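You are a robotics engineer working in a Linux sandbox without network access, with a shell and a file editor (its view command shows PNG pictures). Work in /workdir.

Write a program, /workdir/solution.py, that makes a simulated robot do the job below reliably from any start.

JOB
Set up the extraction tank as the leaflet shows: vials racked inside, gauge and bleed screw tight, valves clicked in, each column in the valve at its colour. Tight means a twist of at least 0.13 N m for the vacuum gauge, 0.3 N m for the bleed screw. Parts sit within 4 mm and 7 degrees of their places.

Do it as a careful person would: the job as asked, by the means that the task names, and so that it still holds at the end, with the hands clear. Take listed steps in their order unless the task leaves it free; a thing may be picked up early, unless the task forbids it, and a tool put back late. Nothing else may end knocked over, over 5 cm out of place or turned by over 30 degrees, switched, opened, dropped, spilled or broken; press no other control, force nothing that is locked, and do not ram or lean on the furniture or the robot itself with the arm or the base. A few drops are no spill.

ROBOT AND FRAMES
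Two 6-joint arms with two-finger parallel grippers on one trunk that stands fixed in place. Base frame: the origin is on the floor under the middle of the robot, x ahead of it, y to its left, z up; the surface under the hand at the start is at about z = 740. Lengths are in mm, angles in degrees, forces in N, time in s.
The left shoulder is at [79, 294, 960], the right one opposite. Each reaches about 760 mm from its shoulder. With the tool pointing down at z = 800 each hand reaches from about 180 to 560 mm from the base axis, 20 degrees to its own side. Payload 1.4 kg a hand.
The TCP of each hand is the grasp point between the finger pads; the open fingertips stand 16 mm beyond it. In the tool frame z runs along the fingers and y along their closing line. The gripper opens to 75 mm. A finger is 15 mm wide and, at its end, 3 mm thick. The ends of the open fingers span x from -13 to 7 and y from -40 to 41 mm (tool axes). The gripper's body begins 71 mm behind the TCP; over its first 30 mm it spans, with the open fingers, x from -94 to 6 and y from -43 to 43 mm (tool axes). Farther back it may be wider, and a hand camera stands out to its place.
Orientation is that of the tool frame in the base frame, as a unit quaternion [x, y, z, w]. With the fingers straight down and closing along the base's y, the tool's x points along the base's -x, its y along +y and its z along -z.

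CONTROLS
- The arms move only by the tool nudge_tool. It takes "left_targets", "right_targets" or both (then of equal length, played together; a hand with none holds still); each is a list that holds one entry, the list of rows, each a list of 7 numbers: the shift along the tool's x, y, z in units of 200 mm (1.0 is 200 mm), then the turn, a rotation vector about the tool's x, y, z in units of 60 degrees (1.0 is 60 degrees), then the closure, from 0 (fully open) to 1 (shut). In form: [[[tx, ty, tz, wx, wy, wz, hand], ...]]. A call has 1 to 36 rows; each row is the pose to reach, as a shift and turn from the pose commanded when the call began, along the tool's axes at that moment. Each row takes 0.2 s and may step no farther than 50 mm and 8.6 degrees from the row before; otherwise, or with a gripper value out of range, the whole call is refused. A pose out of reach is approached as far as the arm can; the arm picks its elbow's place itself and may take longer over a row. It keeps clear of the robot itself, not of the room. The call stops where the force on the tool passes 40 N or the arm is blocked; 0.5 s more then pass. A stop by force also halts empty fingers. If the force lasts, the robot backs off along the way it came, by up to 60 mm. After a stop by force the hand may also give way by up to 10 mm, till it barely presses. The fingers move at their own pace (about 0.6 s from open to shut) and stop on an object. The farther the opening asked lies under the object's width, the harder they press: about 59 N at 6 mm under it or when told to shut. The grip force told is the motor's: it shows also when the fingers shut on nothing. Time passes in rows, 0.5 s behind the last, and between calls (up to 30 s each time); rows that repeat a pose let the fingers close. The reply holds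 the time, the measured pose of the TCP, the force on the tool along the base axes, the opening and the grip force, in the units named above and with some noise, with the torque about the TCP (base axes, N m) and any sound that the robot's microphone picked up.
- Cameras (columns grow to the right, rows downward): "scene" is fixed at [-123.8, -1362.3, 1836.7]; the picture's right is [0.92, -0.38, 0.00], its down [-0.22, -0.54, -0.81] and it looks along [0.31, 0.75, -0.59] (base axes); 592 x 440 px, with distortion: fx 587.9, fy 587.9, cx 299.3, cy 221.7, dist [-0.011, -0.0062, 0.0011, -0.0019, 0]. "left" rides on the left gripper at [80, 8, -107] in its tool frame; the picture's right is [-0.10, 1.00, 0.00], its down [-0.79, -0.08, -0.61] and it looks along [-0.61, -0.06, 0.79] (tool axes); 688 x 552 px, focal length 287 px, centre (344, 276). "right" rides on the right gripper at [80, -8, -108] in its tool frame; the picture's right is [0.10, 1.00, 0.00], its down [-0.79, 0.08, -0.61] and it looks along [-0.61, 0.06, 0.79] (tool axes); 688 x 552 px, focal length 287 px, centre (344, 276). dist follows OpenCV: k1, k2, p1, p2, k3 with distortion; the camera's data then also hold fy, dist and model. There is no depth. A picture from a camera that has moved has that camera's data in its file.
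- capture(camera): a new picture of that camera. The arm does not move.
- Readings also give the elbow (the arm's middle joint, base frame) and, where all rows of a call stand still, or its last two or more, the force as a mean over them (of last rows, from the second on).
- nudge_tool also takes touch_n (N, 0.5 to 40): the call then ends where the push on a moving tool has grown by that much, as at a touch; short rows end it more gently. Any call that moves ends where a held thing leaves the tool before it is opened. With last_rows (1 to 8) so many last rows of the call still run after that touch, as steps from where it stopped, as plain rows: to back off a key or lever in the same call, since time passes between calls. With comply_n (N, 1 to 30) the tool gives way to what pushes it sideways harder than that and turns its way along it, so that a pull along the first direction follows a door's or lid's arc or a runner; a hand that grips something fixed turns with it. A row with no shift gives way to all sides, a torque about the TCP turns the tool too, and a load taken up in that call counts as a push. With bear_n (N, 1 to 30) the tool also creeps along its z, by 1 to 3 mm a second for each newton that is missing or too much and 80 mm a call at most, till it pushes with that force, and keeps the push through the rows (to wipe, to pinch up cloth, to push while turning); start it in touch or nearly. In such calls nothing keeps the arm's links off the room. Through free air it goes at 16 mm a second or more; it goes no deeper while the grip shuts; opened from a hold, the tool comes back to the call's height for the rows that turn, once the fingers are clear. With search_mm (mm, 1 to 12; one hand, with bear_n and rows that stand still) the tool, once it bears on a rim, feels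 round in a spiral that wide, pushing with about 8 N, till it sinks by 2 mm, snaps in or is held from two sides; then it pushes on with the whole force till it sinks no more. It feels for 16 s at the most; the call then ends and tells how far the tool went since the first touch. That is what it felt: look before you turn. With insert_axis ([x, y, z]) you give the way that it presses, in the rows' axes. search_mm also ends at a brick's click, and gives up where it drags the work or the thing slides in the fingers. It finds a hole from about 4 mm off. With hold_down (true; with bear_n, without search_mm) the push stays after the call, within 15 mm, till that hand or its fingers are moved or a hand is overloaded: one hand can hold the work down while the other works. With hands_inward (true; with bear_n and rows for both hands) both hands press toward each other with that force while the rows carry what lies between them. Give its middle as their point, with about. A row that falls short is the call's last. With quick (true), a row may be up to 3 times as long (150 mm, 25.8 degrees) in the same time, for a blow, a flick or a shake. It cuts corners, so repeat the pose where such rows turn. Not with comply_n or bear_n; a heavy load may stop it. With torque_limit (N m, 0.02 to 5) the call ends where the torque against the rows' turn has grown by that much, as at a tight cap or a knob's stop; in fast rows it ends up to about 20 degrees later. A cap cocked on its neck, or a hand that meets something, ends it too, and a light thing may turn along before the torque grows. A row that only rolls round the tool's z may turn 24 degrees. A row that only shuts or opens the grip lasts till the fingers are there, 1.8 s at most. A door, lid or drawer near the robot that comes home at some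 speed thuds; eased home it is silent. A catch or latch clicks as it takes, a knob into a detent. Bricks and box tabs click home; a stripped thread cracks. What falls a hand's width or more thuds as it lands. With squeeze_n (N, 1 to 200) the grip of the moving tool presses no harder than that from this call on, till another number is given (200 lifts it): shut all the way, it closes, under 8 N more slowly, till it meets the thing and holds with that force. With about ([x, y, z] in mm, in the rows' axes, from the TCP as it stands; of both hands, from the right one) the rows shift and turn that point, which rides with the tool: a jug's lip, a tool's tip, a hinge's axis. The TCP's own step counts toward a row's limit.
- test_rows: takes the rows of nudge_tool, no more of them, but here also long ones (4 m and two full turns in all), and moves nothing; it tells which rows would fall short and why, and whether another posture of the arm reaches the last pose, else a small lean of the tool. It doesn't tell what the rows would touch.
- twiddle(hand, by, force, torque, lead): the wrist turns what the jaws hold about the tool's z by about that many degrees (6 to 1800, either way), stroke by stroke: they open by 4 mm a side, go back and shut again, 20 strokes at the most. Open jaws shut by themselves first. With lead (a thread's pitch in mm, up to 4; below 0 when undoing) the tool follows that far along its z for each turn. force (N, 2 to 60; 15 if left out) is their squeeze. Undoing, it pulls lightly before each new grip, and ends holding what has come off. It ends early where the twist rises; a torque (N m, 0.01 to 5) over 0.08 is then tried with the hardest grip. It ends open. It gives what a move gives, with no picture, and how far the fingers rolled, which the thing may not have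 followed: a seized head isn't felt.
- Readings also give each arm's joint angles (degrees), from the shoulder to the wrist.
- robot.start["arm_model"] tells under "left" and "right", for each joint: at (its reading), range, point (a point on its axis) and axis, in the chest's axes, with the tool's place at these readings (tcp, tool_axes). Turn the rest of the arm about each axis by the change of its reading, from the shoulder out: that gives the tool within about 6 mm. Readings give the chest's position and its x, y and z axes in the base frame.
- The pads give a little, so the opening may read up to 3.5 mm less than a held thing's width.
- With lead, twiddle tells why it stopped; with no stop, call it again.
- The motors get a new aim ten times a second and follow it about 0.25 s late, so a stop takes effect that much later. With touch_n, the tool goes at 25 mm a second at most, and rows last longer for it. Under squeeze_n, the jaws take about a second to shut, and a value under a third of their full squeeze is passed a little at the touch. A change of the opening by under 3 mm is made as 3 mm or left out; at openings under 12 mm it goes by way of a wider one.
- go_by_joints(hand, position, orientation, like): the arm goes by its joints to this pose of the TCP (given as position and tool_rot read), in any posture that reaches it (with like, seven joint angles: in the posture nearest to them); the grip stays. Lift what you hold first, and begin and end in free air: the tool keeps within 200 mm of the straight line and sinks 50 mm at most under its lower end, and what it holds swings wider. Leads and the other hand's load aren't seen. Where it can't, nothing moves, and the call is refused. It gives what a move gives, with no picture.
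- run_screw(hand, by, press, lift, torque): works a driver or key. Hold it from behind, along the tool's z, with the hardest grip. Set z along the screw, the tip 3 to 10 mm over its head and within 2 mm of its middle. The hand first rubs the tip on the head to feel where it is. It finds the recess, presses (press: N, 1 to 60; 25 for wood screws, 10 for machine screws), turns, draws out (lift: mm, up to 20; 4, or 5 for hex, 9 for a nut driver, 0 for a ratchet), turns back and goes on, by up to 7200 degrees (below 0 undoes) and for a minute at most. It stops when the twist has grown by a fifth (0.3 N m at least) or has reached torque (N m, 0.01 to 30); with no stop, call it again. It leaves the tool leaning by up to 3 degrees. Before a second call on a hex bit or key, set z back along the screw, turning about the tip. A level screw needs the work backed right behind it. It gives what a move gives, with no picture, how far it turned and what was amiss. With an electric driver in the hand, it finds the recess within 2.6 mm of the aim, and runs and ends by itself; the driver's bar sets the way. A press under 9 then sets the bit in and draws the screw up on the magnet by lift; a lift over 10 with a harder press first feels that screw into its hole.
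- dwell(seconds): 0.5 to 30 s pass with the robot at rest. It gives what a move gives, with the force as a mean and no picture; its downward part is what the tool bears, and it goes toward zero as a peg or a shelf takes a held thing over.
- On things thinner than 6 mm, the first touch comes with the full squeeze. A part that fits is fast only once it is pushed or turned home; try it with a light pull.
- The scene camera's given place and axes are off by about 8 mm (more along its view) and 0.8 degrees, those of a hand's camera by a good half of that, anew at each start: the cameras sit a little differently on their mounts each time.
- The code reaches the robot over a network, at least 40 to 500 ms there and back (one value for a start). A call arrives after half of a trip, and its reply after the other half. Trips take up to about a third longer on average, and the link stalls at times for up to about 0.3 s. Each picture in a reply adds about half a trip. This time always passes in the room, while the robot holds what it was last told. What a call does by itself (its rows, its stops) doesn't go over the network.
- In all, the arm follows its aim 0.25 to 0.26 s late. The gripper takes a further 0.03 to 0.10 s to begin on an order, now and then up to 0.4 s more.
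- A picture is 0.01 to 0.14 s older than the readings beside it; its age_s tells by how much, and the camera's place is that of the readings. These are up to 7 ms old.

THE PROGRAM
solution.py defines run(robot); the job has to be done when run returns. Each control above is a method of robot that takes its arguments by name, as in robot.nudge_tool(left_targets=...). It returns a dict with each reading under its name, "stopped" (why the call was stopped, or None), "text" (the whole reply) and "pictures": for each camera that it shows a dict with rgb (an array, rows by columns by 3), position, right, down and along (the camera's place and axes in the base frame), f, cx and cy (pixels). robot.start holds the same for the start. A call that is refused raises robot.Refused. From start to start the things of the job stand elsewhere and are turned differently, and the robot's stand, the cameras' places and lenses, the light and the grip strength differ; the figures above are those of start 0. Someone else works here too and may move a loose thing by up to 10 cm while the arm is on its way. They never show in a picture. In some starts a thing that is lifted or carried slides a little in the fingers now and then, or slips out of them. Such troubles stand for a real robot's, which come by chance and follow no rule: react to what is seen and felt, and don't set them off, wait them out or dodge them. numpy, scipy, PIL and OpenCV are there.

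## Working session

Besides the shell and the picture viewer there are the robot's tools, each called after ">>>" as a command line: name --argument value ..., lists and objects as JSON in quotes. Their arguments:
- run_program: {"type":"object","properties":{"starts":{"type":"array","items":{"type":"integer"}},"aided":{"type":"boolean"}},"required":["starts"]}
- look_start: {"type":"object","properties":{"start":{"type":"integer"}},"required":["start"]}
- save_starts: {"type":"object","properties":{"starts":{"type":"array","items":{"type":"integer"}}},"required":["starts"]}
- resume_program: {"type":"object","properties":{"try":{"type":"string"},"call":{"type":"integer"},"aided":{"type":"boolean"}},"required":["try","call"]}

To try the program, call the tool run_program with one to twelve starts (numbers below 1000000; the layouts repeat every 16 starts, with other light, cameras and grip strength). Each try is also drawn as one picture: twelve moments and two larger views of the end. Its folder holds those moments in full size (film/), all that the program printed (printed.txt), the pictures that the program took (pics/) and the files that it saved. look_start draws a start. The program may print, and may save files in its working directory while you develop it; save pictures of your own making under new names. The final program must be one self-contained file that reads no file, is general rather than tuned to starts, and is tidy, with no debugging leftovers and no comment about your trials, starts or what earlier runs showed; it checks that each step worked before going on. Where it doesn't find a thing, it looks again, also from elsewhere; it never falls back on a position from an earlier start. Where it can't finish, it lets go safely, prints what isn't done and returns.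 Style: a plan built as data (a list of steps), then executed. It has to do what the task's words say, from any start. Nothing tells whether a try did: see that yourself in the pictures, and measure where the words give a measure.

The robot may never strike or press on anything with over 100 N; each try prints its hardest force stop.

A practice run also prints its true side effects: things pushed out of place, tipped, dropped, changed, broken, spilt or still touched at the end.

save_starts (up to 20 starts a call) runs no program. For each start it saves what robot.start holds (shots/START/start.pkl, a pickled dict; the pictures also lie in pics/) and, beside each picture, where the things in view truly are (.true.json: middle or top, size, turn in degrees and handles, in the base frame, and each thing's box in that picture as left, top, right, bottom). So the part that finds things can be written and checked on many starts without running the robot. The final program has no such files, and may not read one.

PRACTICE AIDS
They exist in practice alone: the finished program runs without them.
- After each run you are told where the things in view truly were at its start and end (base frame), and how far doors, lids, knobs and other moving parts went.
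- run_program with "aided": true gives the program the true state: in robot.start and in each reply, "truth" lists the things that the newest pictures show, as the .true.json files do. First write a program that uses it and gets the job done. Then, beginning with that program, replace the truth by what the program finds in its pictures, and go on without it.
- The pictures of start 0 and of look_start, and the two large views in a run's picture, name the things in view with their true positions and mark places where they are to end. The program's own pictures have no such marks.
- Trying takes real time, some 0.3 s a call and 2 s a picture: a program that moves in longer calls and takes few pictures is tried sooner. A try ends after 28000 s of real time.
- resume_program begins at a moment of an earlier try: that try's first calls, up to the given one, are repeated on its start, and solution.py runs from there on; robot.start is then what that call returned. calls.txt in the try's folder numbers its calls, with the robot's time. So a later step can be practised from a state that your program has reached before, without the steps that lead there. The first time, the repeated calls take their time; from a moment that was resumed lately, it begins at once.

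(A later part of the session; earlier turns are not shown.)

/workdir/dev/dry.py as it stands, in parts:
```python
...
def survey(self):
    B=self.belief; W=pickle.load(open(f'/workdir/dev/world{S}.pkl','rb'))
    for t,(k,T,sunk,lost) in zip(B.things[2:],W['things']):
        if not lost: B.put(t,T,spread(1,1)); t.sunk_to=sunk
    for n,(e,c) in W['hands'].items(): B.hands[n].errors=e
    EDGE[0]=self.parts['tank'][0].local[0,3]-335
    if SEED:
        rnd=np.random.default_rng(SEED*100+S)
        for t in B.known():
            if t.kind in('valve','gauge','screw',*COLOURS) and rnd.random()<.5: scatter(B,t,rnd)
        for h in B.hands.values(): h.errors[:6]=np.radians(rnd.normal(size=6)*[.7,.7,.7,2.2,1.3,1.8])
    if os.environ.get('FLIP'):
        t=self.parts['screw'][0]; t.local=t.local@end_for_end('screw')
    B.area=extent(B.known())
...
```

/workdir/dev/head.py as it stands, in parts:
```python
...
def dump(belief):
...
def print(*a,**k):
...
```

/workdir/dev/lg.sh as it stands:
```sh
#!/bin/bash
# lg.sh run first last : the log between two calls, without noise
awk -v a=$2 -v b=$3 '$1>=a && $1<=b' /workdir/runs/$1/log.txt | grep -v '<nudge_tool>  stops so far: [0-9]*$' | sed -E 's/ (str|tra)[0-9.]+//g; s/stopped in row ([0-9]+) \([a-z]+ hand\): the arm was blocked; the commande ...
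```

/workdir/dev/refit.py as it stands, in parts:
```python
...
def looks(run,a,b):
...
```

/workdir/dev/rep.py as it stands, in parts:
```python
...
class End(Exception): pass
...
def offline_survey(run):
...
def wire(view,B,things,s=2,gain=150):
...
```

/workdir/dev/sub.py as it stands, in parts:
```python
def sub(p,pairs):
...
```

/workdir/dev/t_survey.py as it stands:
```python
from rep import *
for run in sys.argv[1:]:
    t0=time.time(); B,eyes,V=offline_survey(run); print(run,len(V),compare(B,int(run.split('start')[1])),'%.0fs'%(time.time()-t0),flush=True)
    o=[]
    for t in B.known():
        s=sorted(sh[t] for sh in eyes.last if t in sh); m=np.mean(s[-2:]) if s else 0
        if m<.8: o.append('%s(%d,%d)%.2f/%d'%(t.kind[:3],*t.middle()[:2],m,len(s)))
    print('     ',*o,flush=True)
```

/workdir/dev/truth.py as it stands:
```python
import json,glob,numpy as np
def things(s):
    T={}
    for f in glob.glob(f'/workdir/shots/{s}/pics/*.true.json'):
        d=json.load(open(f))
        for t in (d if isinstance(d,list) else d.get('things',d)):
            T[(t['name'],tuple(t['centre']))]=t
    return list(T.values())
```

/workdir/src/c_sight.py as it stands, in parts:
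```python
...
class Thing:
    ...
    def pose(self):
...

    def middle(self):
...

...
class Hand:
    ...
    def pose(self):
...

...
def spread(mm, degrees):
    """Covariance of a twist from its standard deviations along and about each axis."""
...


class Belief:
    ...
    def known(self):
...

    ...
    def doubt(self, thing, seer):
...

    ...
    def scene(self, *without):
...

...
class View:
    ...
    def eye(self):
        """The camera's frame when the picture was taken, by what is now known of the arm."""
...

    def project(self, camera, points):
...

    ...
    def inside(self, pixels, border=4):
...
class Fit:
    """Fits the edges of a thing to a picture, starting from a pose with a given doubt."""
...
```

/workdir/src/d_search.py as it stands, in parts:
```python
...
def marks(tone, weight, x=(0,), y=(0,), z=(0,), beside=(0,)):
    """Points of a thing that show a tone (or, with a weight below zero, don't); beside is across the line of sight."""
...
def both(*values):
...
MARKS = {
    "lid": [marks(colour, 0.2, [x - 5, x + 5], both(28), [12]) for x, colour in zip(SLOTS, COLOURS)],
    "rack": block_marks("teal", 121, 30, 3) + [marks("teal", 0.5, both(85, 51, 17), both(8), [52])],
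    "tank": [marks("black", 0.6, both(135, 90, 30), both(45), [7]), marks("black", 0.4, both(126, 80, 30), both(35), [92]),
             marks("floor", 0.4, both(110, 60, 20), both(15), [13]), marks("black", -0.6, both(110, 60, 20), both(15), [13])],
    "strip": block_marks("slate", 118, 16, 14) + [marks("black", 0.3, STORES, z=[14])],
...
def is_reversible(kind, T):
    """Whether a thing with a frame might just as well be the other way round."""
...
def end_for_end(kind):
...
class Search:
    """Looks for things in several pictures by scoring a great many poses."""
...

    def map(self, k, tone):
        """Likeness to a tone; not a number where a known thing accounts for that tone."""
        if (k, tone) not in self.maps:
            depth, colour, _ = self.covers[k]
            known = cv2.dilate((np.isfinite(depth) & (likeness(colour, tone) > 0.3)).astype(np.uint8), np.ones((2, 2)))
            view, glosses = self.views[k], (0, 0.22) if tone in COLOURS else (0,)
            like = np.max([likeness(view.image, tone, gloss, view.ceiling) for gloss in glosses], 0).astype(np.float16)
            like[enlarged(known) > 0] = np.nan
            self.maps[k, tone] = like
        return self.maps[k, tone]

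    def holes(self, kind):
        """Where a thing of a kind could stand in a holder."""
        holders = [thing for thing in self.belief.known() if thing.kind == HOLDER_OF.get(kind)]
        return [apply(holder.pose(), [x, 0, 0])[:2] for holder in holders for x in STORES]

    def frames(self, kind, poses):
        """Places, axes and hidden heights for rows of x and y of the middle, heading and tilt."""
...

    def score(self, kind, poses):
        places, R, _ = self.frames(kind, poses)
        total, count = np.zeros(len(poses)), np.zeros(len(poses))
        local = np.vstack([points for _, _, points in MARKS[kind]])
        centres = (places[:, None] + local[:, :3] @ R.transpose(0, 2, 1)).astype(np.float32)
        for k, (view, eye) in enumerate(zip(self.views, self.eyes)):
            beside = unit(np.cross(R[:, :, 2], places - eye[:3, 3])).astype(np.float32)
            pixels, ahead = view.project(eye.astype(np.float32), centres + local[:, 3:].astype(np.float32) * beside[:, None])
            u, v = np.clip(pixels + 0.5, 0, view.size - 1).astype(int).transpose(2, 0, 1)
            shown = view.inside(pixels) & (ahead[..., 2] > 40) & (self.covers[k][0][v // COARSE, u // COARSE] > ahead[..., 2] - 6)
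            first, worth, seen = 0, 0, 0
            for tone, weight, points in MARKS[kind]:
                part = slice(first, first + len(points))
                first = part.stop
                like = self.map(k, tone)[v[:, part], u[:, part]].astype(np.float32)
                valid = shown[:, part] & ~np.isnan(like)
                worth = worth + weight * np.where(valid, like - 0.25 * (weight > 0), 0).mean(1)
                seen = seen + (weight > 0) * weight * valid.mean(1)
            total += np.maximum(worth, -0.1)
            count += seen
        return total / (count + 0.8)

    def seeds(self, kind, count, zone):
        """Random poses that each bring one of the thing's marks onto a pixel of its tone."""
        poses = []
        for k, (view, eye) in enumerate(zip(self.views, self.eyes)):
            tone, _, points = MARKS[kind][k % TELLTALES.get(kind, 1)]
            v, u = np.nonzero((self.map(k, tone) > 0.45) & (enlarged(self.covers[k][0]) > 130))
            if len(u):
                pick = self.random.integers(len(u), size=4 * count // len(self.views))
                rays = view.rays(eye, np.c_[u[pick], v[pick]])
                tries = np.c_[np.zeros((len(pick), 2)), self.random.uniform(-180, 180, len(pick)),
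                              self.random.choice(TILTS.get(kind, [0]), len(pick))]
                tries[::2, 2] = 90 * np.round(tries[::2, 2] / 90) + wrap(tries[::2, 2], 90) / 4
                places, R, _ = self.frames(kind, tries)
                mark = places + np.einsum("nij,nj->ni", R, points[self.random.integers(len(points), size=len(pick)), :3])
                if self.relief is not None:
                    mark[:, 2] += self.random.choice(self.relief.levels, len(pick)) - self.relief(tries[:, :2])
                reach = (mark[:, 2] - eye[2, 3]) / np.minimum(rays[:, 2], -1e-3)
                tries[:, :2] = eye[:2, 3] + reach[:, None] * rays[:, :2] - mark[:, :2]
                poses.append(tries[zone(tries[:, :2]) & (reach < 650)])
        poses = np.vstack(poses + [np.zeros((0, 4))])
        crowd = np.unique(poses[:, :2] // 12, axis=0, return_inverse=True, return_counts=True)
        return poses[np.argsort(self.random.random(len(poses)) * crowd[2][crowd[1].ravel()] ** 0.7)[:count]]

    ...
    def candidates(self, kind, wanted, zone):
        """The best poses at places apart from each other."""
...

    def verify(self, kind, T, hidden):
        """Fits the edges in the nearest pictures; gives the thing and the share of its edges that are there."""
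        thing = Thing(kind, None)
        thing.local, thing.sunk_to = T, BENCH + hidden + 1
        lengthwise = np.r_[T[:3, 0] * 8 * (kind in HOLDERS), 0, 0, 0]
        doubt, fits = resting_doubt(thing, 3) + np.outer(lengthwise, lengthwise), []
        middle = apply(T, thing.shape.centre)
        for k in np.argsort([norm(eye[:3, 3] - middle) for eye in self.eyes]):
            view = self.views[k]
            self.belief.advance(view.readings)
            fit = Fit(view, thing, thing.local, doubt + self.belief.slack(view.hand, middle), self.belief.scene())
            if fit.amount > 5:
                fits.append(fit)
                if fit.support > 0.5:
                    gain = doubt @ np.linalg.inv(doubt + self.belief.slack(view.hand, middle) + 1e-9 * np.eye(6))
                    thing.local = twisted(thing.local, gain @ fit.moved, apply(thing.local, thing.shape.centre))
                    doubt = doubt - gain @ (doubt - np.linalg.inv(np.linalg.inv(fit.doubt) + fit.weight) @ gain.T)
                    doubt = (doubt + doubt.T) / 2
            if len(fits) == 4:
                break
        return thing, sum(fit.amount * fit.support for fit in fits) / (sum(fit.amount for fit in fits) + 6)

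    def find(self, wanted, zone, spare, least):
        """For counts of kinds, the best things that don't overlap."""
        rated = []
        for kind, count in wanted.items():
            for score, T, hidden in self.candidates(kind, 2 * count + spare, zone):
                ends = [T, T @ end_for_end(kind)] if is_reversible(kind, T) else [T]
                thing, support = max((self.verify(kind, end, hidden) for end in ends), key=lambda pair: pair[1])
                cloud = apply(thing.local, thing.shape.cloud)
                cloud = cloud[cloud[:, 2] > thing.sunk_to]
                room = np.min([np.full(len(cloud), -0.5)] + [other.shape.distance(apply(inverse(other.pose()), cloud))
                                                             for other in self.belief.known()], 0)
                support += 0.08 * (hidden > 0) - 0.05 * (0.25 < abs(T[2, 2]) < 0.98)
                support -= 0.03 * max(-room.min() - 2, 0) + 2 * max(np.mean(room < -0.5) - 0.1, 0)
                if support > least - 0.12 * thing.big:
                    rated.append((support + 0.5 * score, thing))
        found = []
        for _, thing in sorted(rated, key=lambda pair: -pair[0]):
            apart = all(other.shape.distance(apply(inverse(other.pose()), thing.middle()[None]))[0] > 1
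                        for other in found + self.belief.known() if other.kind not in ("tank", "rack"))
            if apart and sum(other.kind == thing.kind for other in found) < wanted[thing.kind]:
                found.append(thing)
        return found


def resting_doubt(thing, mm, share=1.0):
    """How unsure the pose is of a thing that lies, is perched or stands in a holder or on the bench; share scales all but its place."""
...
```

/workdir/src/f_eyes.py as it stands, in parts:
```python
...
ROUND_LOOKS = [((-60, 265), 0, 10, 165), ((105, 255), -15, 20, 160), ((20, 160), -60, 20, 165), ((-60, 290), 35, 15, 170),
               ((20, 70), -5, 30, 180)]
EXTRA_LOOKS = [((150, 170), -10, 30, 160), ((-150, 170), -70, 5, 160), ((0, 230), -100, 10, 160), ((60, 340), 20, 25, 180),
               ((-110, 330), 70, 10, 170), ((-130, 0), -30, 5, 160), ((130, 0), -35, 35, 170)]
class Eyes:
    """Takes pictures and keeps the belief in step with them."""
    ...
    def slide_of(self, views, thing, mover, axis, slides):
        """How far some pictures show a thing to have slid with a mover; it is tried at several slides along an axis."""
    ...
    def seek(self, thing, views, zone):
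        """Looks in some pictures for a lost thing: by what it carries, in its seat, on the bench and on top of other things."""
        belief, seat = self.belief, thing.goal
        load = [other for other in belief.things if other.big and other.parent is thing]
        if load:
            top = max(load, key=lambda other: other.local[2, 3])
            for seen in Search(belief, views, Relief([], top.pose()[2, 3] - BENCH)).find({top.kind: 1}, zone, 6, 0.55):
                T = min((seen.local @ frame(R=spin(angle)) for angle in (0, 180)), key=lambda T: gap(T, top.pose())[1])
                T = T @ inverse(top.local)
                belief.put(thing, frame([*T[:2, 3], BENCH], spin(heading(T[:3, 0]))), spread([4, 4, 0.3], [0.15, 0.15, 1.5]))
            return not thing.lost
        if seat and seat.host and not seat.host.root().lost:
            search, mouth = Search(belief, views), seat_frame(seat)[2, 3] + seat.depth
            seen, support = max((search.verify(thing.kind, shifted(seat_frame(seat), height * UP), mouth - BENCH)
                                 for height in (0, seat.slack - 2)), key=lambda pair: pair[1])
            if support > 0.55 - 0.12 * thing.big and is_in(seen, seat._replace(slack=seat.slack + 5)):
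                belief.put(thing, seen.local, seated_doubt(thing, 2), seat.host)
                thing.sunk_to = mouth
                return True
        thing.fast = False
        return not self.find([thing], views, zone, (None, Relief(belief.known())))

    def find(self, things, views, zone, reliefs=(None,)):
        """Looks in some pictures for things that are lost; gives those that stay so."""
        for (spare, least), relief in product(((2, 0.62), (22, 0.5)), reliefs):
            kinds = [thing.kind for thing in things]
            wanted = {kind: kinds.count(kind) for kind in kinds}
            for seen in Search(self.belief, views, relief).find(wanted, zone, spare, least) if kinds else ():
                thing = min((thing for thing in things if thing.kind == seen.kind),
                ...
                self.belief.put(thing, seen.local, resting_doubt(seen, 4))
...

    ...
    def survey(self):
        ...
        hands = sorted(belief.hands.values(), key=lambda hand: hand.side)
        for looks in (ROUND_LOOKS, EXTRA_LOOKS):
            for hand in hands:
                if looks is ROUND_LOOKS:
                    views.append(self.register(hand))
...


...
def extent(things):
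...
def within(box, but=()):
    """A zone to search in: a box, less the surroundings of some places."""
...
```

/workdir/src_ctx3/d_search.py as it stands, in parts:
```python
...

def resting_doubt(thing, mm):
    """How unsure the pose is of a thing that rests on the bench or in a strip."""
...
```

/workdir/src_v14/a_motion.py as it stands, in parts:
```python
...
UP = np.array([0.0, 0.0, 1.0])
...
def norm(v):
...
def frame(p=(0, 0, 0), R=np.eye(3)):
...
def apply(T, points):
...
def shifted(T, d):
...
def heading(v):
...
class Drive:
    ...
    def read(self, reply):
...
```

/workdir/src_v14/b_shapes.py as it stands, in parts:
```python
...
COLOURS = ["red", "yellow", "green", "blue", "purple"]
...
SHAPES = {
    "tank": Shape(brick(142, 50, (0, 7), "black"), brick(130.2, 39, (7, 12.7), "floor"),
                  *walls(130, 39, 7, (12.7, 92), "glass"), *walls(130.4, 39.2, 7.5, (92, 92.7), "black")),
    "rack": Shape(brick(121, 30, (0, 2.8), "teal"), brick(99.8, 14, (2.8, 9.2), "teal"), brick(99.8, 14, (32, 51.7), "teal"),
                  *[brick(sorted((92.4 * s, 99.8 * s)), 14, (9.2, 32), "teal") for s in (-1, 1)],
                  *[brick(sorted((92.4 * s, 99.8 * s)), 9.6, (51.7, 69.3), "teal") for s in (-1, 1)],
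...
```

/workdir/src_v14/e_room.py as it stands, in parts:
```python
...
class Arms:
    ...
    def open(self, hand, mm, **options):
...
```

View /workdir/v/a.png

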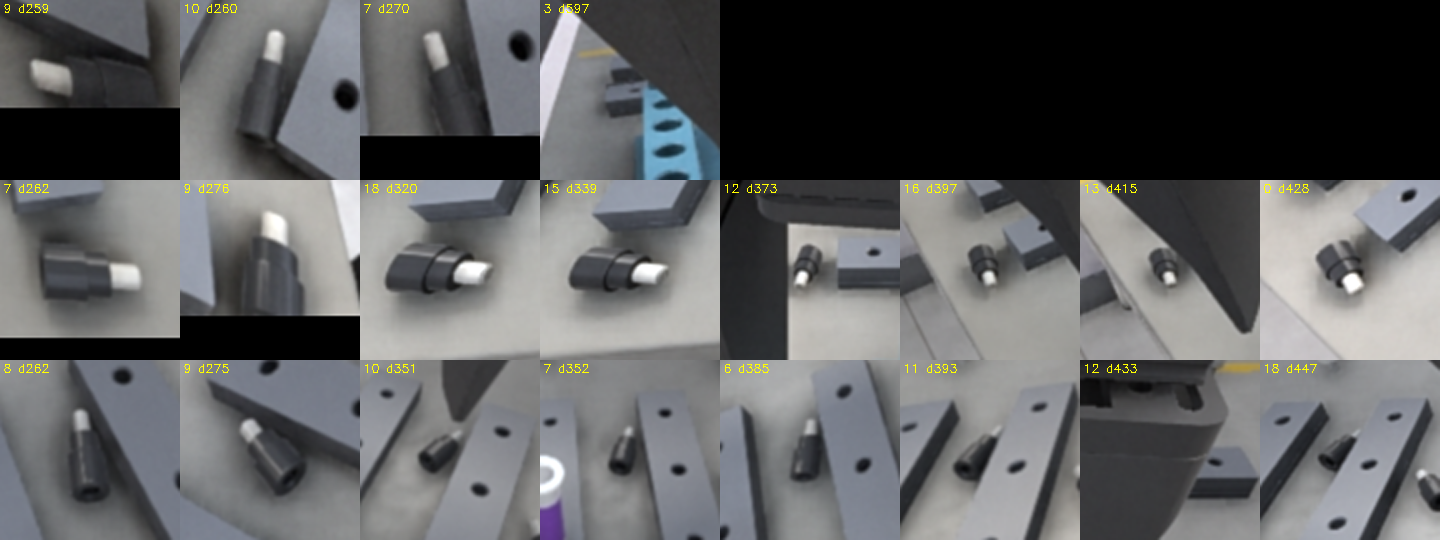

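```bash
cd /workdir/dev; export OPENBLAS_NUM_THREADS=1; grep -n "^TONES" -A6 ../src/b_shapes.py; cat > t_local.py <<'EOF'
from rep import *
run=sys.argv[1]; pts=[np.array([*map(float,a.split(','))]) for a in sys.argv[2:]]
_f=Search.find
def find(s,wanted,zone,spare,least):
    if 'valve' in wanted:
        for p in pts:
            R=[]
            for h in range(0,360,30):
                P=np.array([[*p,h,90.]]); pl,Rm,hid=s.frames('valve',P); th,su=s.verify('valve',frame(pl[0],Rm[0]),0)
                Q=np.array([[*th.middle()[:2],heading(th.local[:3,2]),90.]])
                R.append((su,h,Q[0].round(0),s.score('valve',Q)[0]))
            for r in sorted(R,key=lambda r:-r[0])[:3]: print(p,r)
            Q=max(R,key=lambda r:r[0])[2][None]
            pl,Rm,_=s.frames('valve',Q)
            for k,(v,e) in enumerate(zip(s.views,s.eyes)):
                px,l=v.project(e,apply(frame(pl[0],Rm[0]),np.array([[0,0,15],[0,0,22],[0,0,28],[0,0,4.]])))
                if v.inside(px).all() and l[0,2]>30 and norm(l[0])<450:
                    u,w=np.round(px).astype(int).T; print('   view',k,'d%.0f'%norm(l[0]),v.image[w,u].mean(1),s.map(k,'black')[w,u])
        for sc,T,h in s.candidates('valve',12,zone):
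            m=apply(T,SHAPES['valve'].centre)
            if min(norm(m[:2]-p) for p in pts)<25: print('cand',m.round(0),heading(T[:3,2]).round(0),T[2,2].round(2),round(sc,2))
        raise End()
    return _f(s,wanted,zone,spare,least)
Search.find=find
try: offline_survey(run)
except End: pass
EOF
(python t_local.py 014_start34 197,198 > /tmp/s1.txt 2>&1 &  python t_local.py 014_start41 270,166 484,198 > /tmp/s2.txt 2>&1; wait); cat /tmp/s1.txt /tmp/s2.txt
```

```text
5:TONES = {
6-    "black": (0.39, 0.4, 0.42), "hole": (0.18, 0.18, 0.18), "white": (1.45, 1.45, 1.47), "grey": (1.22, 1.25, 1.28),
7-    "floor": (1.06, 1.14, 1.13), "slate": (0.72, 0.78, 0.88), "teal": (0.53, 0.8, 0.95), "brown": (0.64, 0.42, 0.33),
8-    "pit": (0.33, 0.5, 0.6), "brass": (1.2, 0.93, 0.3), "red": (1.21, 0.47, 0.45), "yellow": (1.41, 1.18, 0.39), "green": (0.44, 0.96, 0.57),
9-    "blue": (0.43, 0.7, 1.33), "purple": (0.81, 0.53, 1.1), "glass": None,
10-}
11-COLOURS = ["red", "yellow", "green", "blue", "purple"]
[197. 198.] (np.float64(0.5412871417002171), 180, array([ 198.,  199., -167.,   90.]), np.float64(0.3386474695611507))
[197. 198.] (np.float64(0.4068118215044258), 210, array([ 198.,  199., -166.,   90.]), np.float64(0.3482759694258372))
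[197. 198.] (np.float64(0.3324365346755538), 270, array([197., 198., -90.,  90.]), np.float64(0.15801262350813036))
   view 10 d260 [0.54 0.53 0.56 1.45] [0.5  0.55 0.41 0.  ]
Traceback (most recent call last):
  File "/workdir/dev/t_local.py", line 25, in <module>
    try: offline_survey(run)
         ~~~~~~~~~~~~~~^^^^^
  File "/workdir/dev/rep.py", line 48, in offline_survey
    eyes.views_of=views_of; eyes.survey(); return B,eyes,V
                            ~~~~~~~~~~~^^
  File "/workdir/src/f_eyes.py", line 356, in survey
    self.find([thing for thing in belief.things if thing.lost and thing.big == big], views,
    ~~~~~~~~~^^^^^^^^^^^^^^^^^^^^^^^^^^^^^^^^^^^^^^^^^^^^^^^^^^^^^^^^^^^^^^^^^^^^^^^^^^^^^^
  File "/workdir/src/f_eyes.py", line 298, in find
    for seen in Search(self.belief, views, relief).find(wanted, zone, spare, least) if kinds else ():
                ~~~~~~~~~~~~~~~~~~~~~~~~~~~~~~~~~~~~~~~^^^^^^^^^^^^^^^^^^^^^^^^^^^^
  File "/workdir/dev/t_local.py", line 21, in find
    if min(norm(m[:2]-p) for p in pts)<25: print('cand',m.round(0),heading(T[:3,2]).round(0),T[2,2].round(2),round(sc,2))
                                                                   ^^^^^^^^^^^^^^^^^^^^^^
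AttributeError: 'float' object has no attribute 'round'
[270. 166.] (np.float64(0.6750217875322645), 90, array([267., 167.,  82.,  90.]), np.float64(0.1420576434190336))
[270. 166.] (np.float64(0.505241569729952), 60, array([270., 166.,  81.,  90.]), np.float64(0.011364006333880954))
[270. 166.] (np.float64(0.41203019068157093), 270, array([ 271.,  168., -101.,   90.]), np.float64(-0.036779305449238534))
   view 0 d429 [0.51 0.44 0.56 1.65] [0.66 0.94 0.4  0.  ]
   view 7 d261 [0.51 0.54 0.55 1.3 ] [0.63 0.51 0.43 0.  ]
[484. 198.] (np.float64(0.6854736675944051), 150, array([484., 199., 162.,  90.]), np.float64(0.2688683171693544))
[484. 198.] (np.float64(0.5911072442283333), 180, array([484., 199., 162.,  90.]), np.float64(0.28598574487338385))
[484. 198.] (np.float64(0.44919039052170207), 330, array([479., 195., -26.,  90.]), np.float64(-0.08711121976375581))
   view 6 d385 [0.41 0.44 0.43 1.25] [0.98 0.93 0.97 0.  ]
   view 7 d352 [0.53 0.73 0.34 1.19] [0.53 0.05 0.99 0.  ]
   view 8 d262 [0.46 0.47 0.53 1.22] [0.89 0.83 0.54 0.  ]
   view 9 d275 [0.55 0.5  0.58 1.25] [0.46 0.67 0.36 0.  ]
   view 10 d351 [0.35 0.37 0.38 0.97] [1. 1. 1. 0.]
   view 11 d394 [0.32 0.31 0.33 1.03] [0.99 0.98 0.99 0.  ]
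Traceback (most recent call last):
  File "/workdir/dev/t_local.py", line 25, in <module>
    try: offline_survey(run)
         ~~~~~~~~~~~~~~^^^^^
  File "/workdir/dev/rep.py", line 48, in offline_survey
    eyes.views_of=views_of; eyes.survey(); return B,eyes,V
                            ~~~~~~~~~~~^^
  File "/workdir/src/f_eyes.py", line 356, in survey
    self.find([thing for thing in belief.things if thing.lost and thing.big == big], views,
    ~~~~~~~~~^^^^^^^^^^^^^^^^^^^^^^^^^^^^^^^^^^^^^^^^^^^^^^^^^^^^^^^^^^^^^^^^^^^^^^^^^^^^^^
  File "/workdir/src/f_eyes.py", line 298, in find
    for seen in Search(self.belief, views, relief).find(wanted, zone, spare, least) if kinds else ():
                ~~~~~~~~~~~~~~~~~~~~~~~~~~~~~~~~~~~~~~~^^^^^^^^^^^^^^^^^^^^^^^^^^^^
  File "/workdir/dev/t_local.py", line 21, in find
    if min(norm(m[:2]-p) for p in pts)<25: print('cand',m.round(0),heading(T[:3,2]).round(0),T[2,2].round(2),round(sc,2))
                                                                   ^^^^^^^^^^^^^^^^^^^^^^
AttributeError: 'float' object has no attribute 'round'
```

```bash
cd /workdir/dev; export OPENBLAS_NUM_THREADS=1; df -h /tmp | tail -1; mkdir -p /tmp/sv; cat > mk_sv.py <<'EOF'
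"""caches belief+views as they are before the first search for small parts"""
from rep import *
_f=Eyes.find
def find(s,things,views,zone,*a):
    if any(t.kind=='valve' for t in things):
        B=s.belief
        for v in views: v.image=v.image.astype(np.float16)
        for h in B.hands.values(): h.cache=(None,None)
        pickle.dump((B,views),open(f'/tmp/sv/{run}.pkl','wb')); print(run,len(views),[t.kind for t in B.things if t.lost and t.big],flush=True); raise End()
    return _f(s,things,views,zone,*a)
Eyes.find=find
for run in sys.argv[1:]:
    try: offline_survey(run)
    except End: pass
    except Exception as e: print(run,'ERR',e)
EOF
ls ../runs | grep "01[234]" | tr '\n' ' '; (python mk_sv.py $(ls ../runs | grep "014") 012_start1 012_start14 > /tmp/s1.txt 2>&1 &  python mk_sv.py $(ls ../runs | grep "013") 012_start2 012_start9 > /tmp/s2.txt 2>&1; wait); cat /tmp/s1.txt /tmp/s2.txt
```

```text
/dev/vda        252G  9.7G   72G  12% /
012_start1 012_start14 012_start2 012_start9 013_start16 013_start17 013_start18 013_start19 013_start20 013_start21 013_start22 013_start24 013_start25 013_start26 013_start30 013_start31 014_start23 014_start27 014_start28 014_start29 014_start32 014_start33 014_start34 014_start36 014_start37 014_start41 014_start42 014_start47 014_start23 12 []
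014_start27 12 []
014_start28 12 []
014_start29 12 []
014_start32 12 []
014_start33 12 []
014_start34 12 []
014_start36 12 []
014_start37 12 []
014_start41 12 []
014_start42 12 []
014_start47 12 []
012_start1 12 []
012_start14 12 []
013_start16 12 []
013_start17 12 []
013_start18 12 []
013_start19 12 []
013_start20 12 []
013_start21 12 []
013_start22 12 []
013_start24 12 []
013_start25 ERR the lid is nowhere to be seen
013_start26 ERR the lid is nowhere to be seen
013_start30 ERR the lid is nowhere to be seen
013_start31 12 []
012_start2 12 []
012_start9 12 []
```

```bash
cd /workdir/dev; export OPENBLAS_NUM_THREADS=1; cat > t_small.py <<'EOF'
"""t_small.py part variant : searches the cached surveys for valves; rank of the true ones"""
from rep import *
part=int(sys.argv[1]); variants=sys.argv[2:]
def load(f):
    B,V=pickle.load(open(f,'rb'))
    for v in V: v.image=v.image.astype(np.float32)
    S=int(f.split('start')[1][:-4])%16; W=pickle.load(open(f'/workdir/dev/world{S}.pkl','rb'))['things']
    lid=[T for k,T,_,_ in W if k=='tank'][0]; mine=[t for t in B.known() if t.kind=='tank'][0].pose()
    d=mine[:3,3]-lid[:3,3]
    return B,V,np.array([apply(T,SHAPES[k].centre)+d for k,T,_,l in W if k=='valve' and not l])
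for var in variants:
  exec(open(f'/tmp/var_{var}.py').read()) if var!='0' else None
  for f in sorted(glob.glob('/tmp/sv/*.pkl'))[part::2]:
    B,V,true=load(f); t0=time.time()
    zone=within(extent(t for t in B.known() if t.big)+[[-150,-200],[40,200]])
    S=Search(B,V); C=[]; _v=S.verify
    def verify(kind,T,h,*a):
        r=_v(kind,T,h,*a); C.append((r[0].middle(),r[1])); return r
    S.verify=verify
    found=S.find({'valve':5},zone,2,.62)
    sup=[max([s for m,s in C if norm((m-p)[:2])<11],default=0) for p in true]
    ok=[any(norm((t.middle()-p)[:2])<11 for t in found) for p in true]
    false=sorted([s for m,s in C if np.linalg.norm((true-m)[:,:2],axis=1).min()>22],reverse=True)[:1]
    print(var,f[8:-4].ljust(12),sum(ok),'of',len(true),'false',len(found)-sum(ok),' '.join('%.2f'%s for s in sorted(sup)),'| %.2f'%(false or [0])[0],'%.0fs'%(time.time()-t0),flush=True)
EOF
(python t_small.py 0 0 > /tmp/s1.txt 2>&1 &  python t_small.py 1 0 > /tmp/s2.txt 2>&1; wait); cat /tmp/s1.txt /tmp/s2.txt | sort
```

```text
0 012_start1   5 of 5 false 0 0.87 0.88 0.91 0.91 0.94 | 0.35 4s
0 012_start14  5 of 5 false 0 0.86 0.86 0.87 0.87 0.90 | 0.34 4s
0 012_start2   4 of 5 false 0 0.62 0.77 0.85 0.92 0.92 | 0.53 4s
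0 012_start9   5 of 5 false 0 0.66 0.68 0.71 0.83 0.91 | 0.40 4s
0 013_start16  5 of 5 false 0 0.82 0.87 0.88 0.89 0.90 | 0.36 4s
0 013_start17  5 of 5 false 0 0.88 0.89 0.90 0.90 0.91 | 0.28 4s
0 013_start18  5 of 5 false 0 0.64 0.84 0.86 0.91 0.94 | 0.37 4s
0 013_start19  5 of 5 false 0 0.80 0.83 0.89 0.94 0.94 | 0.42 4s
0 013_start20  5 of 5 false 0 0.85 0.87 0.89 0.90 0.92 | 0.32 4s
0 013_start21  5 of 5 false 0 0.89 0.90 0.92 0.92 0.96 | 0.37 4s
0 013_start22  5 of 5 false 0 0.82 0.88 0.90 0.90 0.94 | 0.36 4s
0 013_start24  5 of 5 false 0 0.85 0.85 0.87 0.87 0.88 | 0.47 4s
0 013_start31  4 of 5 false 0 0.61 0.76 0.81 0.85 0.86 | 0.28 4s
0 014_start23  4 of 5 false 0 0.00 0.84 0.84 0.91 0.93 | 0.38 4s
0 014_start27  5 of 5 false 0 0.74 0.79 0.87 0.90 0.90 | 0.37 4s
0 014_start28  5 of 5 false 0 0.80 0.89 0.89 0.91 0.91 | 0.41 4s
0 014_start29  5 of 5 false 0 0.75 0.85 0.89 0.91 0.93 | 0.35 4s
0 014_start32  5 of 5 false 0 0.81 0.83 0.85 0.87 0.87 | 0.36 4s
0 014_start33  5 of 5 false 0 0.87 0.90 0.91 0.91 0.94 | 0.44 4s
0 014_start34  4 of 5 false 0 0.39 0.63 0.85 0.89 0.93 | 0.41 4s
0 014_start36  4 of 5 false 0 0.00 0.79 0.82 0.86 0.94 | 0.37 4s
0 014_start37  5 of 5 false 0 0.83 0.87 0.88 0.89 0.96 | 0.44 4s
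0 014_start41  3 of 5 false 0 0.41 0.43 0.75 0.88 0.92 | 0.42 4s
0 014_start42  5 of 5 false 0 0.88 0.89 0.89 0.90 0.92 | 0.38 4s
0 014_start47  5 of 5 false 0 0.73 0.74 0.78 0.84 0.84 | 0.39 4s
```

```bash
cd /workdir/dev; export OPENBLAS_NUM_THREADS=1; cat > /tmp/var_w.py <<'EOF'
import inspect,textwrap
_s=open('/workdir/src/d_search.py').read(); i=_s.index('    def score('); j=_s.index('    def seeds(')
_t=_s[i:j].replace("            total += np.maximum(worth, -0.1)\n            count += seen\n","""            near = 1 if SHAPES[kind].radius > 60 else 1 / (1 + (np.linalg.norm(places - eye[:3, 3], axis=1) / 400) ** 6)
            total += near * np.maximum(worth, -0.1)
            count += near * seen
""")
exec(textwrap.dedent(_t)); Search.score=score
EOF
cat > /tmp/var_g.py <<'EOF'
import textwrap
_s=open('/workdir/src/d_search.py').read(); i=_s.index('    def map('); j=_s.index('    def holes(')
_t=_s[i:j].replace("(0, 0.22) if tone in COLOURS else (0,)","(0, 0.22) if tone in COLOURS else (0, 0.08) if tone == 'black' else (0,)")
_m=map; exec(textwrap.dedent(_t)); Search.map=map; map=_m
EOF
cat > /tmp/var_m.py <<'EOF'
MARKS['valve']=[marks("black", 1, z=[15, 22, 28], beside=both(2.5)), marks("black", -0.6, z=[15, 22, 28], beside=both(11)),
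              marks("black", -0.2, z=[42]), marks("black", -0.25, z=[3]), marks("white", 0.4, z=[3,6])]
EOF
(python t_small.py 0 w g m > /tmp/s1.txt 2>&1 &  python t_small.py 1 w g m > /tmp/s2.txt 2>&1; wait); cat /tmp/s1.txt /tmp/s2.txt | sort -k2,2 -s | grep -v "5 of 5 false 0 0.[789]"
```

```text
w 012_start2   4 of 5 false 0 0.59 0.79 0.87 0.92 0.93 | 0.35 4s
g 012_start2   4 of 5 false 0 0.59 0.78 0.86 0.91 0.92 | 0.40 4s
m 012_start2   4 of 5 false 0 0.56 0.75 0.85 0.92 0.92 | 0.49 4s
w 012_start9   5 of 5 false 0 0.66 0.73 0.75 0.84 0.92 | 0.36 4s
g 012_start9   4 of 5 false 0 0.42 0.67 0.74 0.84 0.91 | 0.34 4s
m 012_start9   3 of 5 false 0 0.33 0.51 0.74 0.83 0.91 | 0.40 4s
g 013_start17  4 of 5 false 0 0.00 0.88 0.89 0.90 0.91 | 0.45 4s
w 013_start18  5 of 5 false 0 0.63 0.82 0.86 0.91 0.94 | 0.31 4s
g 013_start18  5 of 5 false 0 0.67 0.85 0.86 0.90 0.93 | 0.39 4s
m 013_start18  4 of 5 false 0 0.35 0.65 0.86 0.90 0.93 | 0.32 4s
g 013_start19  4 of 5 false 0 0.00 0.80 0.89 0.93 0.93 | 0.40 4s
m 013_start19  3 of 5 false 0 0.00 0.00 0.80 0.89 0.94 | 0.38 4s
g 013_start20  4 of 5 false 0 0.00 0.87 0.87 0.90 0.91 | 0.29 4s
m 013_start20  4 of 5 false 0 0.00 0.81 0.87 0.89 0.90 | 0.38 4s
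g 013_start21  4 of 5 false 0 0.00 0.86 0.89 0.91 0.96 | 0.35 4s
m 013_start21  4 of 5 false 0 0.00 0.89 0.89 0.91 0.95 | 0.29 4s
m 013_start22  4 of 5 false 0 0.00 0.82 0.88 0.90 0.91 | 0.37 5s
w 013_start24  4 of 5 false 0 0.00 0.84 0.85 0.87 0.89 | 0.52 4s
g 013_start24  4 of 5 false 0 0.00 0.66 0.85 0.86 0.87 | 0.43 4s
m 013_start24  3 of 5 false 0 0.00 0.00 0.86 0.87 0.89 | 0.37 4s
w 013_start31  4 of 5 false 0 0.37 0.76 0.81 0.84 0.87 | 0.39 4s
g 013_start31  2 of 5 false 0 0.00 0.00 0.69 0.85 0.87 | 0.25 4s
m 013_start31  3 of 5 false 0 0.00 0.60 0.74 0.81 0.85 | 0.35 4s
w 014_start23  4 of 5 false 0 0.00 0.84 0.85 0.89 0.93 | 0.37 4s
g 014_start23  3 of 5 false 0 0.00 0.00 0.84 0.92 0.92 | 0.36 5s
m 014_start23  3 of 5 false 1 0.00 0.00 0.84 0.89 0.92 | 0.88 5s
w 014_start33  4 of 5 false 0 0.59 0.87 0.91 0.92 0.92 | 0.40 4s
w 014_start34  4 of 5 false 0 0.46 0.68 0.85 0.89 0.92 | 0.37 4s
g 014_start34  4 of 5 false 0 0.44 0.65 0.85 0.90 0.93 | 0.39 5s
m 014_start34  4 of 5 false 0 0.49 0.65 0.85 0.89 0.92 | 0.35 4s
w 014_start36  4 of 5 false 0 0.00 0.79 0.82 0.89 0.94 | 0.33 4s
g 014_start36  3 of 5 false 0 0.00 0.00 0.79 0.82 0.86 | 0.34 5s
m 014_start36  4 of 5 false 0 0.00 0.79 0.82 0.88 0.93 | 0.37 4s
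w 014_start41  4 of 5 false 0 0.54 0.64 0.75 0.88 0.91 | 0.29 4s
g 014_start41  4 of 5 false 0 0.35 0.67 0.74 0.87 0.92 | 0.38 4s
m 014_start41  2 of 5 false 0 0.00 0.30 0.36 0.74 0.91 | 0.39 4s
w 014_start47  4 of 5 false 0 0.42 0.73 0.77 0.78 0.86 | 0.31 4s
g 014_start47  3 of 5 false 0 0.00 0.42 0.76 0.78 0.85 | 0.40 4s
m 014_start47  4 of 5 false 0 0.00 0.73 0.76 0.78 0.83 | 0.41 4s
```

```bash
cd /workdir/dev; export OPENBLAS_NUM_THREADS=1; cat > /tmp/var_a.py <<'EOF'
import textwrap
_s=open('/workdir/src/d_search.py').read(); i=_s.index('    def verify('); j=_s.index('    def find(')
_t=_s[i:j].replace("def verify(self, kind, T, hidden)","def verify0(self, kind, T, hidden, mm=3)").replace("resting_doubt(thing, 3)","resting_doubt(thing, mm)")
exec(textwrap.dedent(_t))
def verify(self,kind,T,hidden):
    r=verify0(self,kind,T,hidden)
    if r[1]<.7 and abs(T[2,2])<.6: r=max(r,verify0(self,kind,T,hidden,6.5),key=lambda p:p[1])
    return r
Search.verify=verify
EOF
cat > /tmp/var_b.py <<'EOF'
def verify(self,kind,T,hidden):
    r=verify0(self,kind,T,hidden)
    if r[1]<.7 and abs(T[2,2])<.6:
        m=apply(T,SHAPES[kind].centre); T=frame(T[:3,3],T[:3,:3]); 
        P=np.array([[*m[:2],heading(T[:3,2])+a,90.] for a in (0,-30,30,-60,60,90)])
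        r=max([r]+[verify0(self,kind,frame(p,R),0,4) for p,R,h in zip(*self.frames(kind,P))],key=lambda p:p[1])
    return r
Search.verify=verify
EOF
(python t_small.py 0 a b > /tmp/s1.txt 2>&1 &  python t_small.py 1 a b > /tmp/s2.txt 2>&1; wait); cat /tmp/s1.txt /tmp/s2.txt | sort -k2,2 -s | grep -v "5 of 5 false 0 0.[789].*| 0.[1234]"
```

```text
a 012_start2   4 of 5 false 0 0.62 0.77 0.85 0.92 0.92 | 0.58 5s
b 012_start2   4 of 5 false 0 0.62 0.77 0.85 0.92 0.92 | 0.62 10s
a 012_start9   5 of 5 false 0 0.67 0.68 0.71 0.83 0.91 | 0.40 5s
b 012_start9   5 of 5 false 0 0.68 0.73 0.73 0.83 0.91 | 0.40 9s
b 013_start16  5 of 5 false 0 0.82 0.87 0.88 0.89 0.90 | 0.54 10s
a 013_start18  5 of 5 false 0 0.66 0.84 0.86 0.91 0.94 | 0.39 5s
b 013_start18  5 of 5 false 0 0.67 0.84 0.86 0.91 0.94 | 0.61 9s
a 013_start24  5 of 5 false 0 0.85 0.85 0.87 0.87 0.89 | 0.51 5s
b 013_start24  5 of 5 false 0 0.85 0.86 0.87 0.87 0.90 | 0.57 10s
a 013_start31  4 of 5 false 0 0.61 0.76 0.81 0.85 0.86 | 0.28 5s
b 013_start31  4 of 5 false 0 0.61 0.76 0.81 0.85 0.86 | 0.29 10s
a 014_start23  4 of 5 false 0 0.00 0.84 0.84 0.91 0.93 | 0.42 6s
b 014_start23  4 of 5 false 0 0.00 0.84 0.84 0.91 0.93 | 0.47 13s
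a 014_start34  4 of 5 false 0 0.41 0.63 0.85 0.89 0.93 | 0.56 6s
b 014_start34  4 of 5 false 0 0.50 0.69 0.85 0.89 0.93 | 0.63 11s
a 014_start36  4 of 5 false 0 0.00 0.79 0.82 0.86 0.94 | 0.37 5s
b 014_start36  4 of 5 false 0 0.00 0.79 0.82 0.86 0.94 | 0.41 10s
a 014_start41  3 of 5 false 0 0.43 0.50 0.75 0.88 0.92 | 0.42 5s
b 014_start41  5 of 5 false 0 0.68 0.70 0.75 0.88 0.92 | 0.62 10s
```

```bash
cd /workdir; cat > /tmp/p3.py <<'EOF'
from sub import *
sub('src/d_search.py',[
('''    def find(self, wanted, zone, spare, least):
        """For counts of kinds, the best things that don't overlap."""
        rated = []
        for kind, count in wanted.items():
            for score, T, hidden in self.candidates(kind, 2 * count + spare, zone):
                ends = [T, T @ end_for_end(kind)] if is_reversible(kind, T) else [T]
                thing, support = max((self.verify(kind, end, hidden) for end in ends), key=lambda pair: pair[1])
''','''    def starts(self, kind, T, thorough):
        """Frames to fit a candidate from: either way round if that is in doubt, and a lying valve at any heading."""
        starts = [T, T @ end_for_end(kind)] if is_reversible(kind, T) else [T]
        if thorough and kind == "valve" and len(starts) > 1:
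            poses = np.array([[*apply(T, SHAPES[kind].centre)[:2], heading(T[:3, 2]) + angle, 90] for angle in range(0, 360, 30)])
            starts += [frame(place, R) for place, R, _ in zip(*self.frames(kind, poses))]
        return starts

    def find(self, wanted, zone, thorough):
        """For counts of kinds, the best things that don't overlap; a thorough search tries more of them and asks for less."""
        rated = []
        for kind, count in wanted.items():
            for rank, (score, T, hidden) in enumerate(self.candidates(kind, 2 * count + (22 if thorough else 2), zone)):
                thing, support = max((self.verify(kind, start, hidden) for start in self.starts(kind, T, thorough and rank < 8)),
                                     key=lambda pair: pair[1])
'''),
('''0.05 * (0.25 < abs(T[2, 2]) < 0.98)''','''0.05 * (0.25 < abs(thing.local[2, 2]) < 0.98)'''),
('''                if support > least - 0.12 * thing.big:
                    rated.append((support + 0.5 * score, thing))
''','''                if support > (0.46 - 0.08 * thing.big if thorough else 0.62 - 0.12 * thing.big):
                    rated.append((support + (1.0 if thorough else 0.5) * score, thing))
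'''),
])
sub('src/f_eyes.py',[
('''.find({top.kind: 1}, zone, 6, 0.55):''','''.find({top.kind: 1}, zone, True):'''),
('''        for (spare, least), relief in product(((2, 0.62), (22, 0.5)), reliefs):
''','''        for thorough, relief in product((False, True), reliefs):
'''),
('''.find(wanted, zone, spare, least) if kinds''','''.find(wanted, zone, thorough) if kinds'''),
('''        for looks in (ROUND_LOOKS, EXTRA_LOOKS):
            for hand in hands:
''','''        for looks in (ROUND_LOOKS, EXTRA_LOOKS, []):
            for hand in hands:
'''),
])
EOF
PYTHONPATH=dev python /tmp/p3.py; cd dev; export OPENBLAS_NUM_THREADS=1; sed -i "s/found=S.find({'valve':5},zone,2,.62)/found=S.find({'valve':5},zone,False)/" t_small.py; (python t_survey.py 014_start{34,41,23,36} 012_start2 > /tmp/s1.txt 2>&1 &  python t_survey.py 013_start{18,31,24} 012_start9 014_start47 > /tmp/s2.txt 2>&1; wait); cat /tmp/s1.txt /tmp/s2.txt
```

```text
014_start34 12 val(390,133,745) val(475,164,745) val(268,171,760) val(295,200,746) yel:4.1 blu:4.4 41s
      val(196,197)0.56/3 yel(219,303)0.76/2
014_start41 12 val(359,118,746) val(451,132,745) val(444,283,745) val(493,198,745) red:4.4 yel:4.7 40s
      val(268,166)0.72/2
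014_start23 12 via:4.2 val(372,40,746) val(513,120,760) val(638,189,746) val(485,155,745) 51s
      tan(628,-57)0.76/12 yel(339,255)0.80/2
014_start36 12 val(461,-29,760) val(408,86,745) val(364,-29,760) val(395,-62,744) 48s
      yel(234,105)0.76/3
012_start2 12 val(390,133,745) val(475,164,745) val(268,171,760) val(295,200,746) yel:4.2 blu:4.5 46s
      val(197,197)0.63/3 yel(219,302)0.75/2
013_start18 12 val(390,132,745) val(474,164,745) val(268,171,760) val(295,200,745) yel:4.2 blu:4.4 36s
      val(196,197)0.70/3 yel(218,302)0.78/2
013_start31 26 val(471,89,745) val(632,104,745) val(463,120,760) val(512,120,760) 62s
     
013_start24 12 val(421,79,745) val(336,74,746) val(525,216,746) val(601,189,749) 42s
      yel(281,251)0.79/2
012_start9 12 val(359,118,746) val(450,132,745) val(444,283,745) val(493,197,745) yel:4.7 41s
     
014_start47 12 val(471,89,745) val(463,120,760) val(512,120,760) val(632,103,744) 45s
      yel(359,256)0.77/2
```

```bash
cd /workdir/dev; export OPENBLAS_NUM_THREADS=1; cat > t_slide.py <<'EOF'
from refit import *
for run in sys.argv[1:]:
    log=open(f'/workdir/runs/{run}/log.txt').read().split('\n'); a,b=[int(l.split()[0]) for l in log if "STEP vial 1" in l or "STEP the lid" in l][:2]; o=[]; c=[]
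    puts=[int(l.split()[0]) for l in log if ' put vial' in l or 'NOT PUT vial' in l]; nots=[int(l.split()[0]) for l in log if 'NOT ENTERED' in l]
    for k,B,eyes,v in looks(run,a,b):
        rack=eyes.parts['rack'][0]; h=v.hand
        if any(0<k-n<6 for n in nots): c.append('%d:%.0f'%(k,eyes.slide_of([v],rack,rack,UP,range(0,60,12))))
        if k not in puts: continue
        t=min((t for t in eyes.parts['vial'] if not t.lost),key=lambda t:norm(t.middle()-h.pose()[:3,3]))
        t.sunk_to=rack.pose()[2,3]+51.7; t0=time.time()
        s=eyes.slide_of([v],t,t,UP,range(-36,48,12)); L=t.local
        t.local=shifted(L,30*UP); s2=eyes.slide_of([v],t,t,UP,range(-36,48,12)); t.local=L
        o.append('%.1f/%.0f'%(s,s2))
    print(run,*o,'| rack',*c,flush=True)
EOF
(python t_slide.py 014_start{23,27,28,29,32,33} > /tmp/s1.txt 2>&1 &  python t_slide.py 014_start{34,36,37,41,42,47} > /tmp/s2.txt 2>&1; wait); cat /tmp/s1.txt /tmp/s2.txt; ./lg.sh 014_start37 170 200 170 2>/dev/null || (cd ..; dev/lg.sh 014_start37 170 200 170)
```

```text
014_start23 -3.3/-29 6.5/-25 6.1/-26 2.0/-28 2.1/-28 | rack 273:0 285:0 353:0 361:0 363:0 372:0 381:0 391:0 393:0 402:0 413:0
014_start27 -15.4/-38 -18.4/0 2.6/-32 -5.1/-35 -0.1/-30 | rack 290:-0 298:-0 300:-0 310:0 319:-1 331:-1 333:0
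014_start28 0.6/-28 3.5/-28 0.4/-27 0.6/-34 0.5/-38 | rack 181:0
014_start29 7.0/-26 -1.9/-31 2.3/-27 3.1/-26 -0.8/-32 | rack 146:0 157:0 159:-0
014_start32 3.3/-27 3.5/-27 3.6/-26 -0.4/-26 1.6/-28 | rack 150:-0
014_start33 5.5/-25 -1.6/-43 1.7/-28 2.7/3 1.9/-27 | rack 300:0 311:0 355:0 364:0 379:0
014_start34 1.0/-27 5.3/-29 0.4/-28 -1.3/-30 0.0/-32 | rack
014_start36 -2.1/-32 -7.3/-29 0.0/-33 -1.6/-31 2.6/-28 | rack 192:0 199:0 201:0 232:0 244:1
014_start37 -20.0/0 0.4/-30 -0.2/-29 -3.4/-30 | rack 367:0
014_start41 3.2/-26 3.2/-26 3.0/-26 -4.5/-31 0.5/-27 | rack
014_start42 4.2/-26 -8.9/-29 -3.9/-28 3.2/-27 0.7/-28 | rack 258:0 265:0 267:0 298:0 309:0 311:-1
014_start47 1.2/-32 -0.6/-32 3.4/-32 1.6/-28 1.5/-32 | rack 246:-0
172 lower [0.8 0.2 51.7] -> [-0.6 -0.1 33.7] F [0.3 -0.9 2. ]
173 sink [-0.6 -0.1 33.7] -> [-0.2 -0. 31.5] F [-2.5 -0.7 6.3]
174 push 5 [-0.6 -0.3 31.2] F [-0.7 -0.7 5.3] lean 0.4
175 NOT ENTERED [-0.9 -0.1 31.1] lean 0.4 
177 CAME ALONG
180 lower [-1. -0.5 54.7] -> [-1.3 0. 25.4] F [1. 0.4 0.5]
184 look r via0.49
184 NOT PUT vial [0. -0. 25.4] lean 0.0
184 relocate vial
190 stays vial [428.2 -121.3 818.5] -> [428.2 -122.1 817.4] axis [-0.1 -0.1 1. ] rack
190 plan vial [428.2 -122.1 817.4] axis [-0.1 -0.1 1. ] right a15 w15 [0.8 0. 63.9] cost 1.4 0.8s
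192 look r via0.39
192 relocate vial
198 stays vial [428.2 -122.2 817.3] -> [428.2 -121.9 817.3] axis [-0.1 -0.1 1. ] rack
```

```bash
cd /workdir; dev/lg.sh 014_start37 355 385 170; cd dev; export OPENBLAS_NUM_THREADS=1; cat > /tmp/t.py <<'EOF'
from refit import *
for k,B,eyes,v in looks('014_start37',355,372):
    rack=eyes.parts['rack'][0]; L=rack.local; o=[]
    for s in range(0,72,12):
        rack.local=shifted(L,s*UP); f=Fit(v,rack,rack.pose(),B.doubt(rack,v.hand.camera)+spread([1.5,1.5,5.7],2.4),B.scene(rack)); o.append('%d:%.2f/%.0f(%.0f)'%(s,f.support,f.amount,f.moved[2]))
    rack.local=L; print(k,L[:3,3],*o); cv2.imwrite('/workdir/v/a.png',wire(v,B,[rack],1.5)) if k==367 else 0
EOF
PYTHONPATH=. python /tmp/t.py
```

```text
359 lower [-0.2 0.3 50.6] -> [-0.8 -0.2 31.5] F [2.3 -0.2 1.6]
362 sink [-0.8 -0.2 31.5] -> [-0.5 0.2 16.4] F [-1.2 0.4 4.6]
363 push 5 [-2.4 -0.5 12.5] F [-0.6 0.5 5.1] lean 0.5
364 NOT ENTERED [-2.2 -0.1 12.7] lean 0.5 
367 look r rac0.25 via0.58 via0.24 val0.29 shift [0.1 -0.1 -0.5] 0.3deg
367 relocate rack
372 <nudge_tool> stopped in row 22 (right hand): the held thing left the tool; the commanded pose is now the measured one stopped in row 22 (right hand): the held thing l
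372 PRINT Trying again, since the vial has slipped out.
373 ABANDON vial
376 relocate vialTraceback (most recent call last):
  File "/tmp/t.py", line 1, in <module>
    from refit import *
  File "/workdir/dev/refit.py", line 2, in <module>
    from rep import *
  File "/workdir/dev/rep.py", line 1, in <module>
    from lib import *
  File "/workdir/dev/lib.py", line 2, in <module>
    import glob,pickle,sys,types,numpy as np,cv2,os
ModuleNotFoundError: No module named 'cv2'
```

View /workdir/v/a.png

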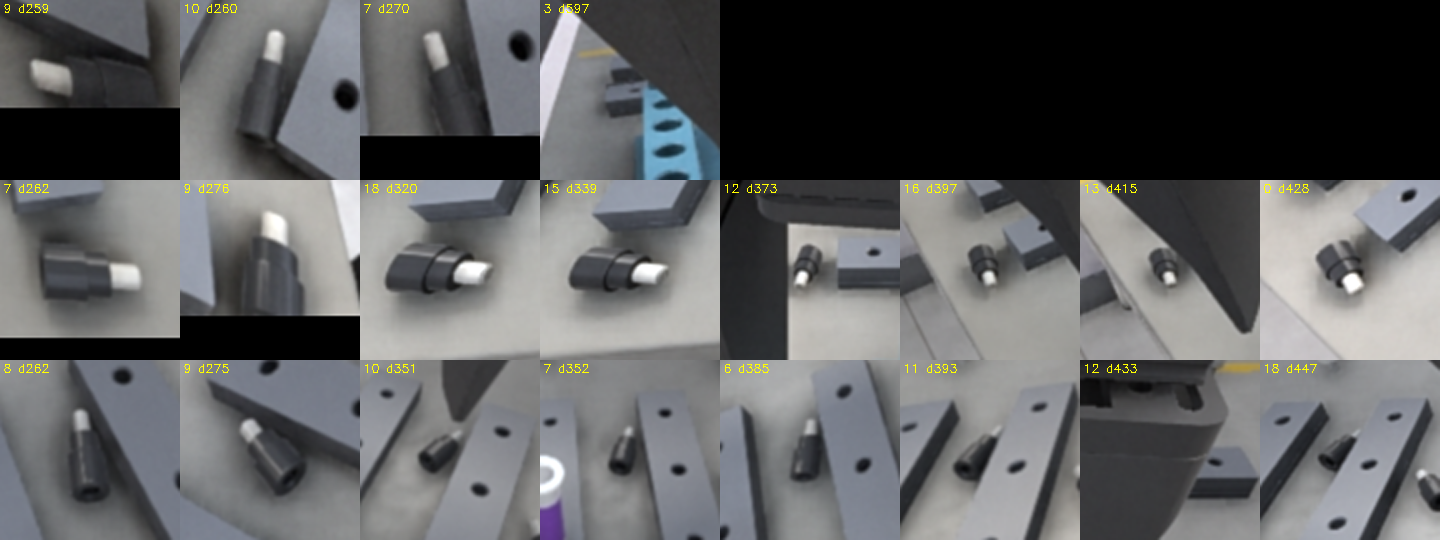

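```bash
cd /workdir/dev; export OPENBLAS_NUM_THREADS=1; cp /tmp/t.py t_tmp.py; python t_tmp.py
```

```text
367 [ 432.14 -191.06  755.32] 0:0.08/223(1) 12:0.34/375(30) 24:0.57/368(18) 36:0.59/348(6) 48:0.57/369(-6) 60:0.51/365(-18)
```

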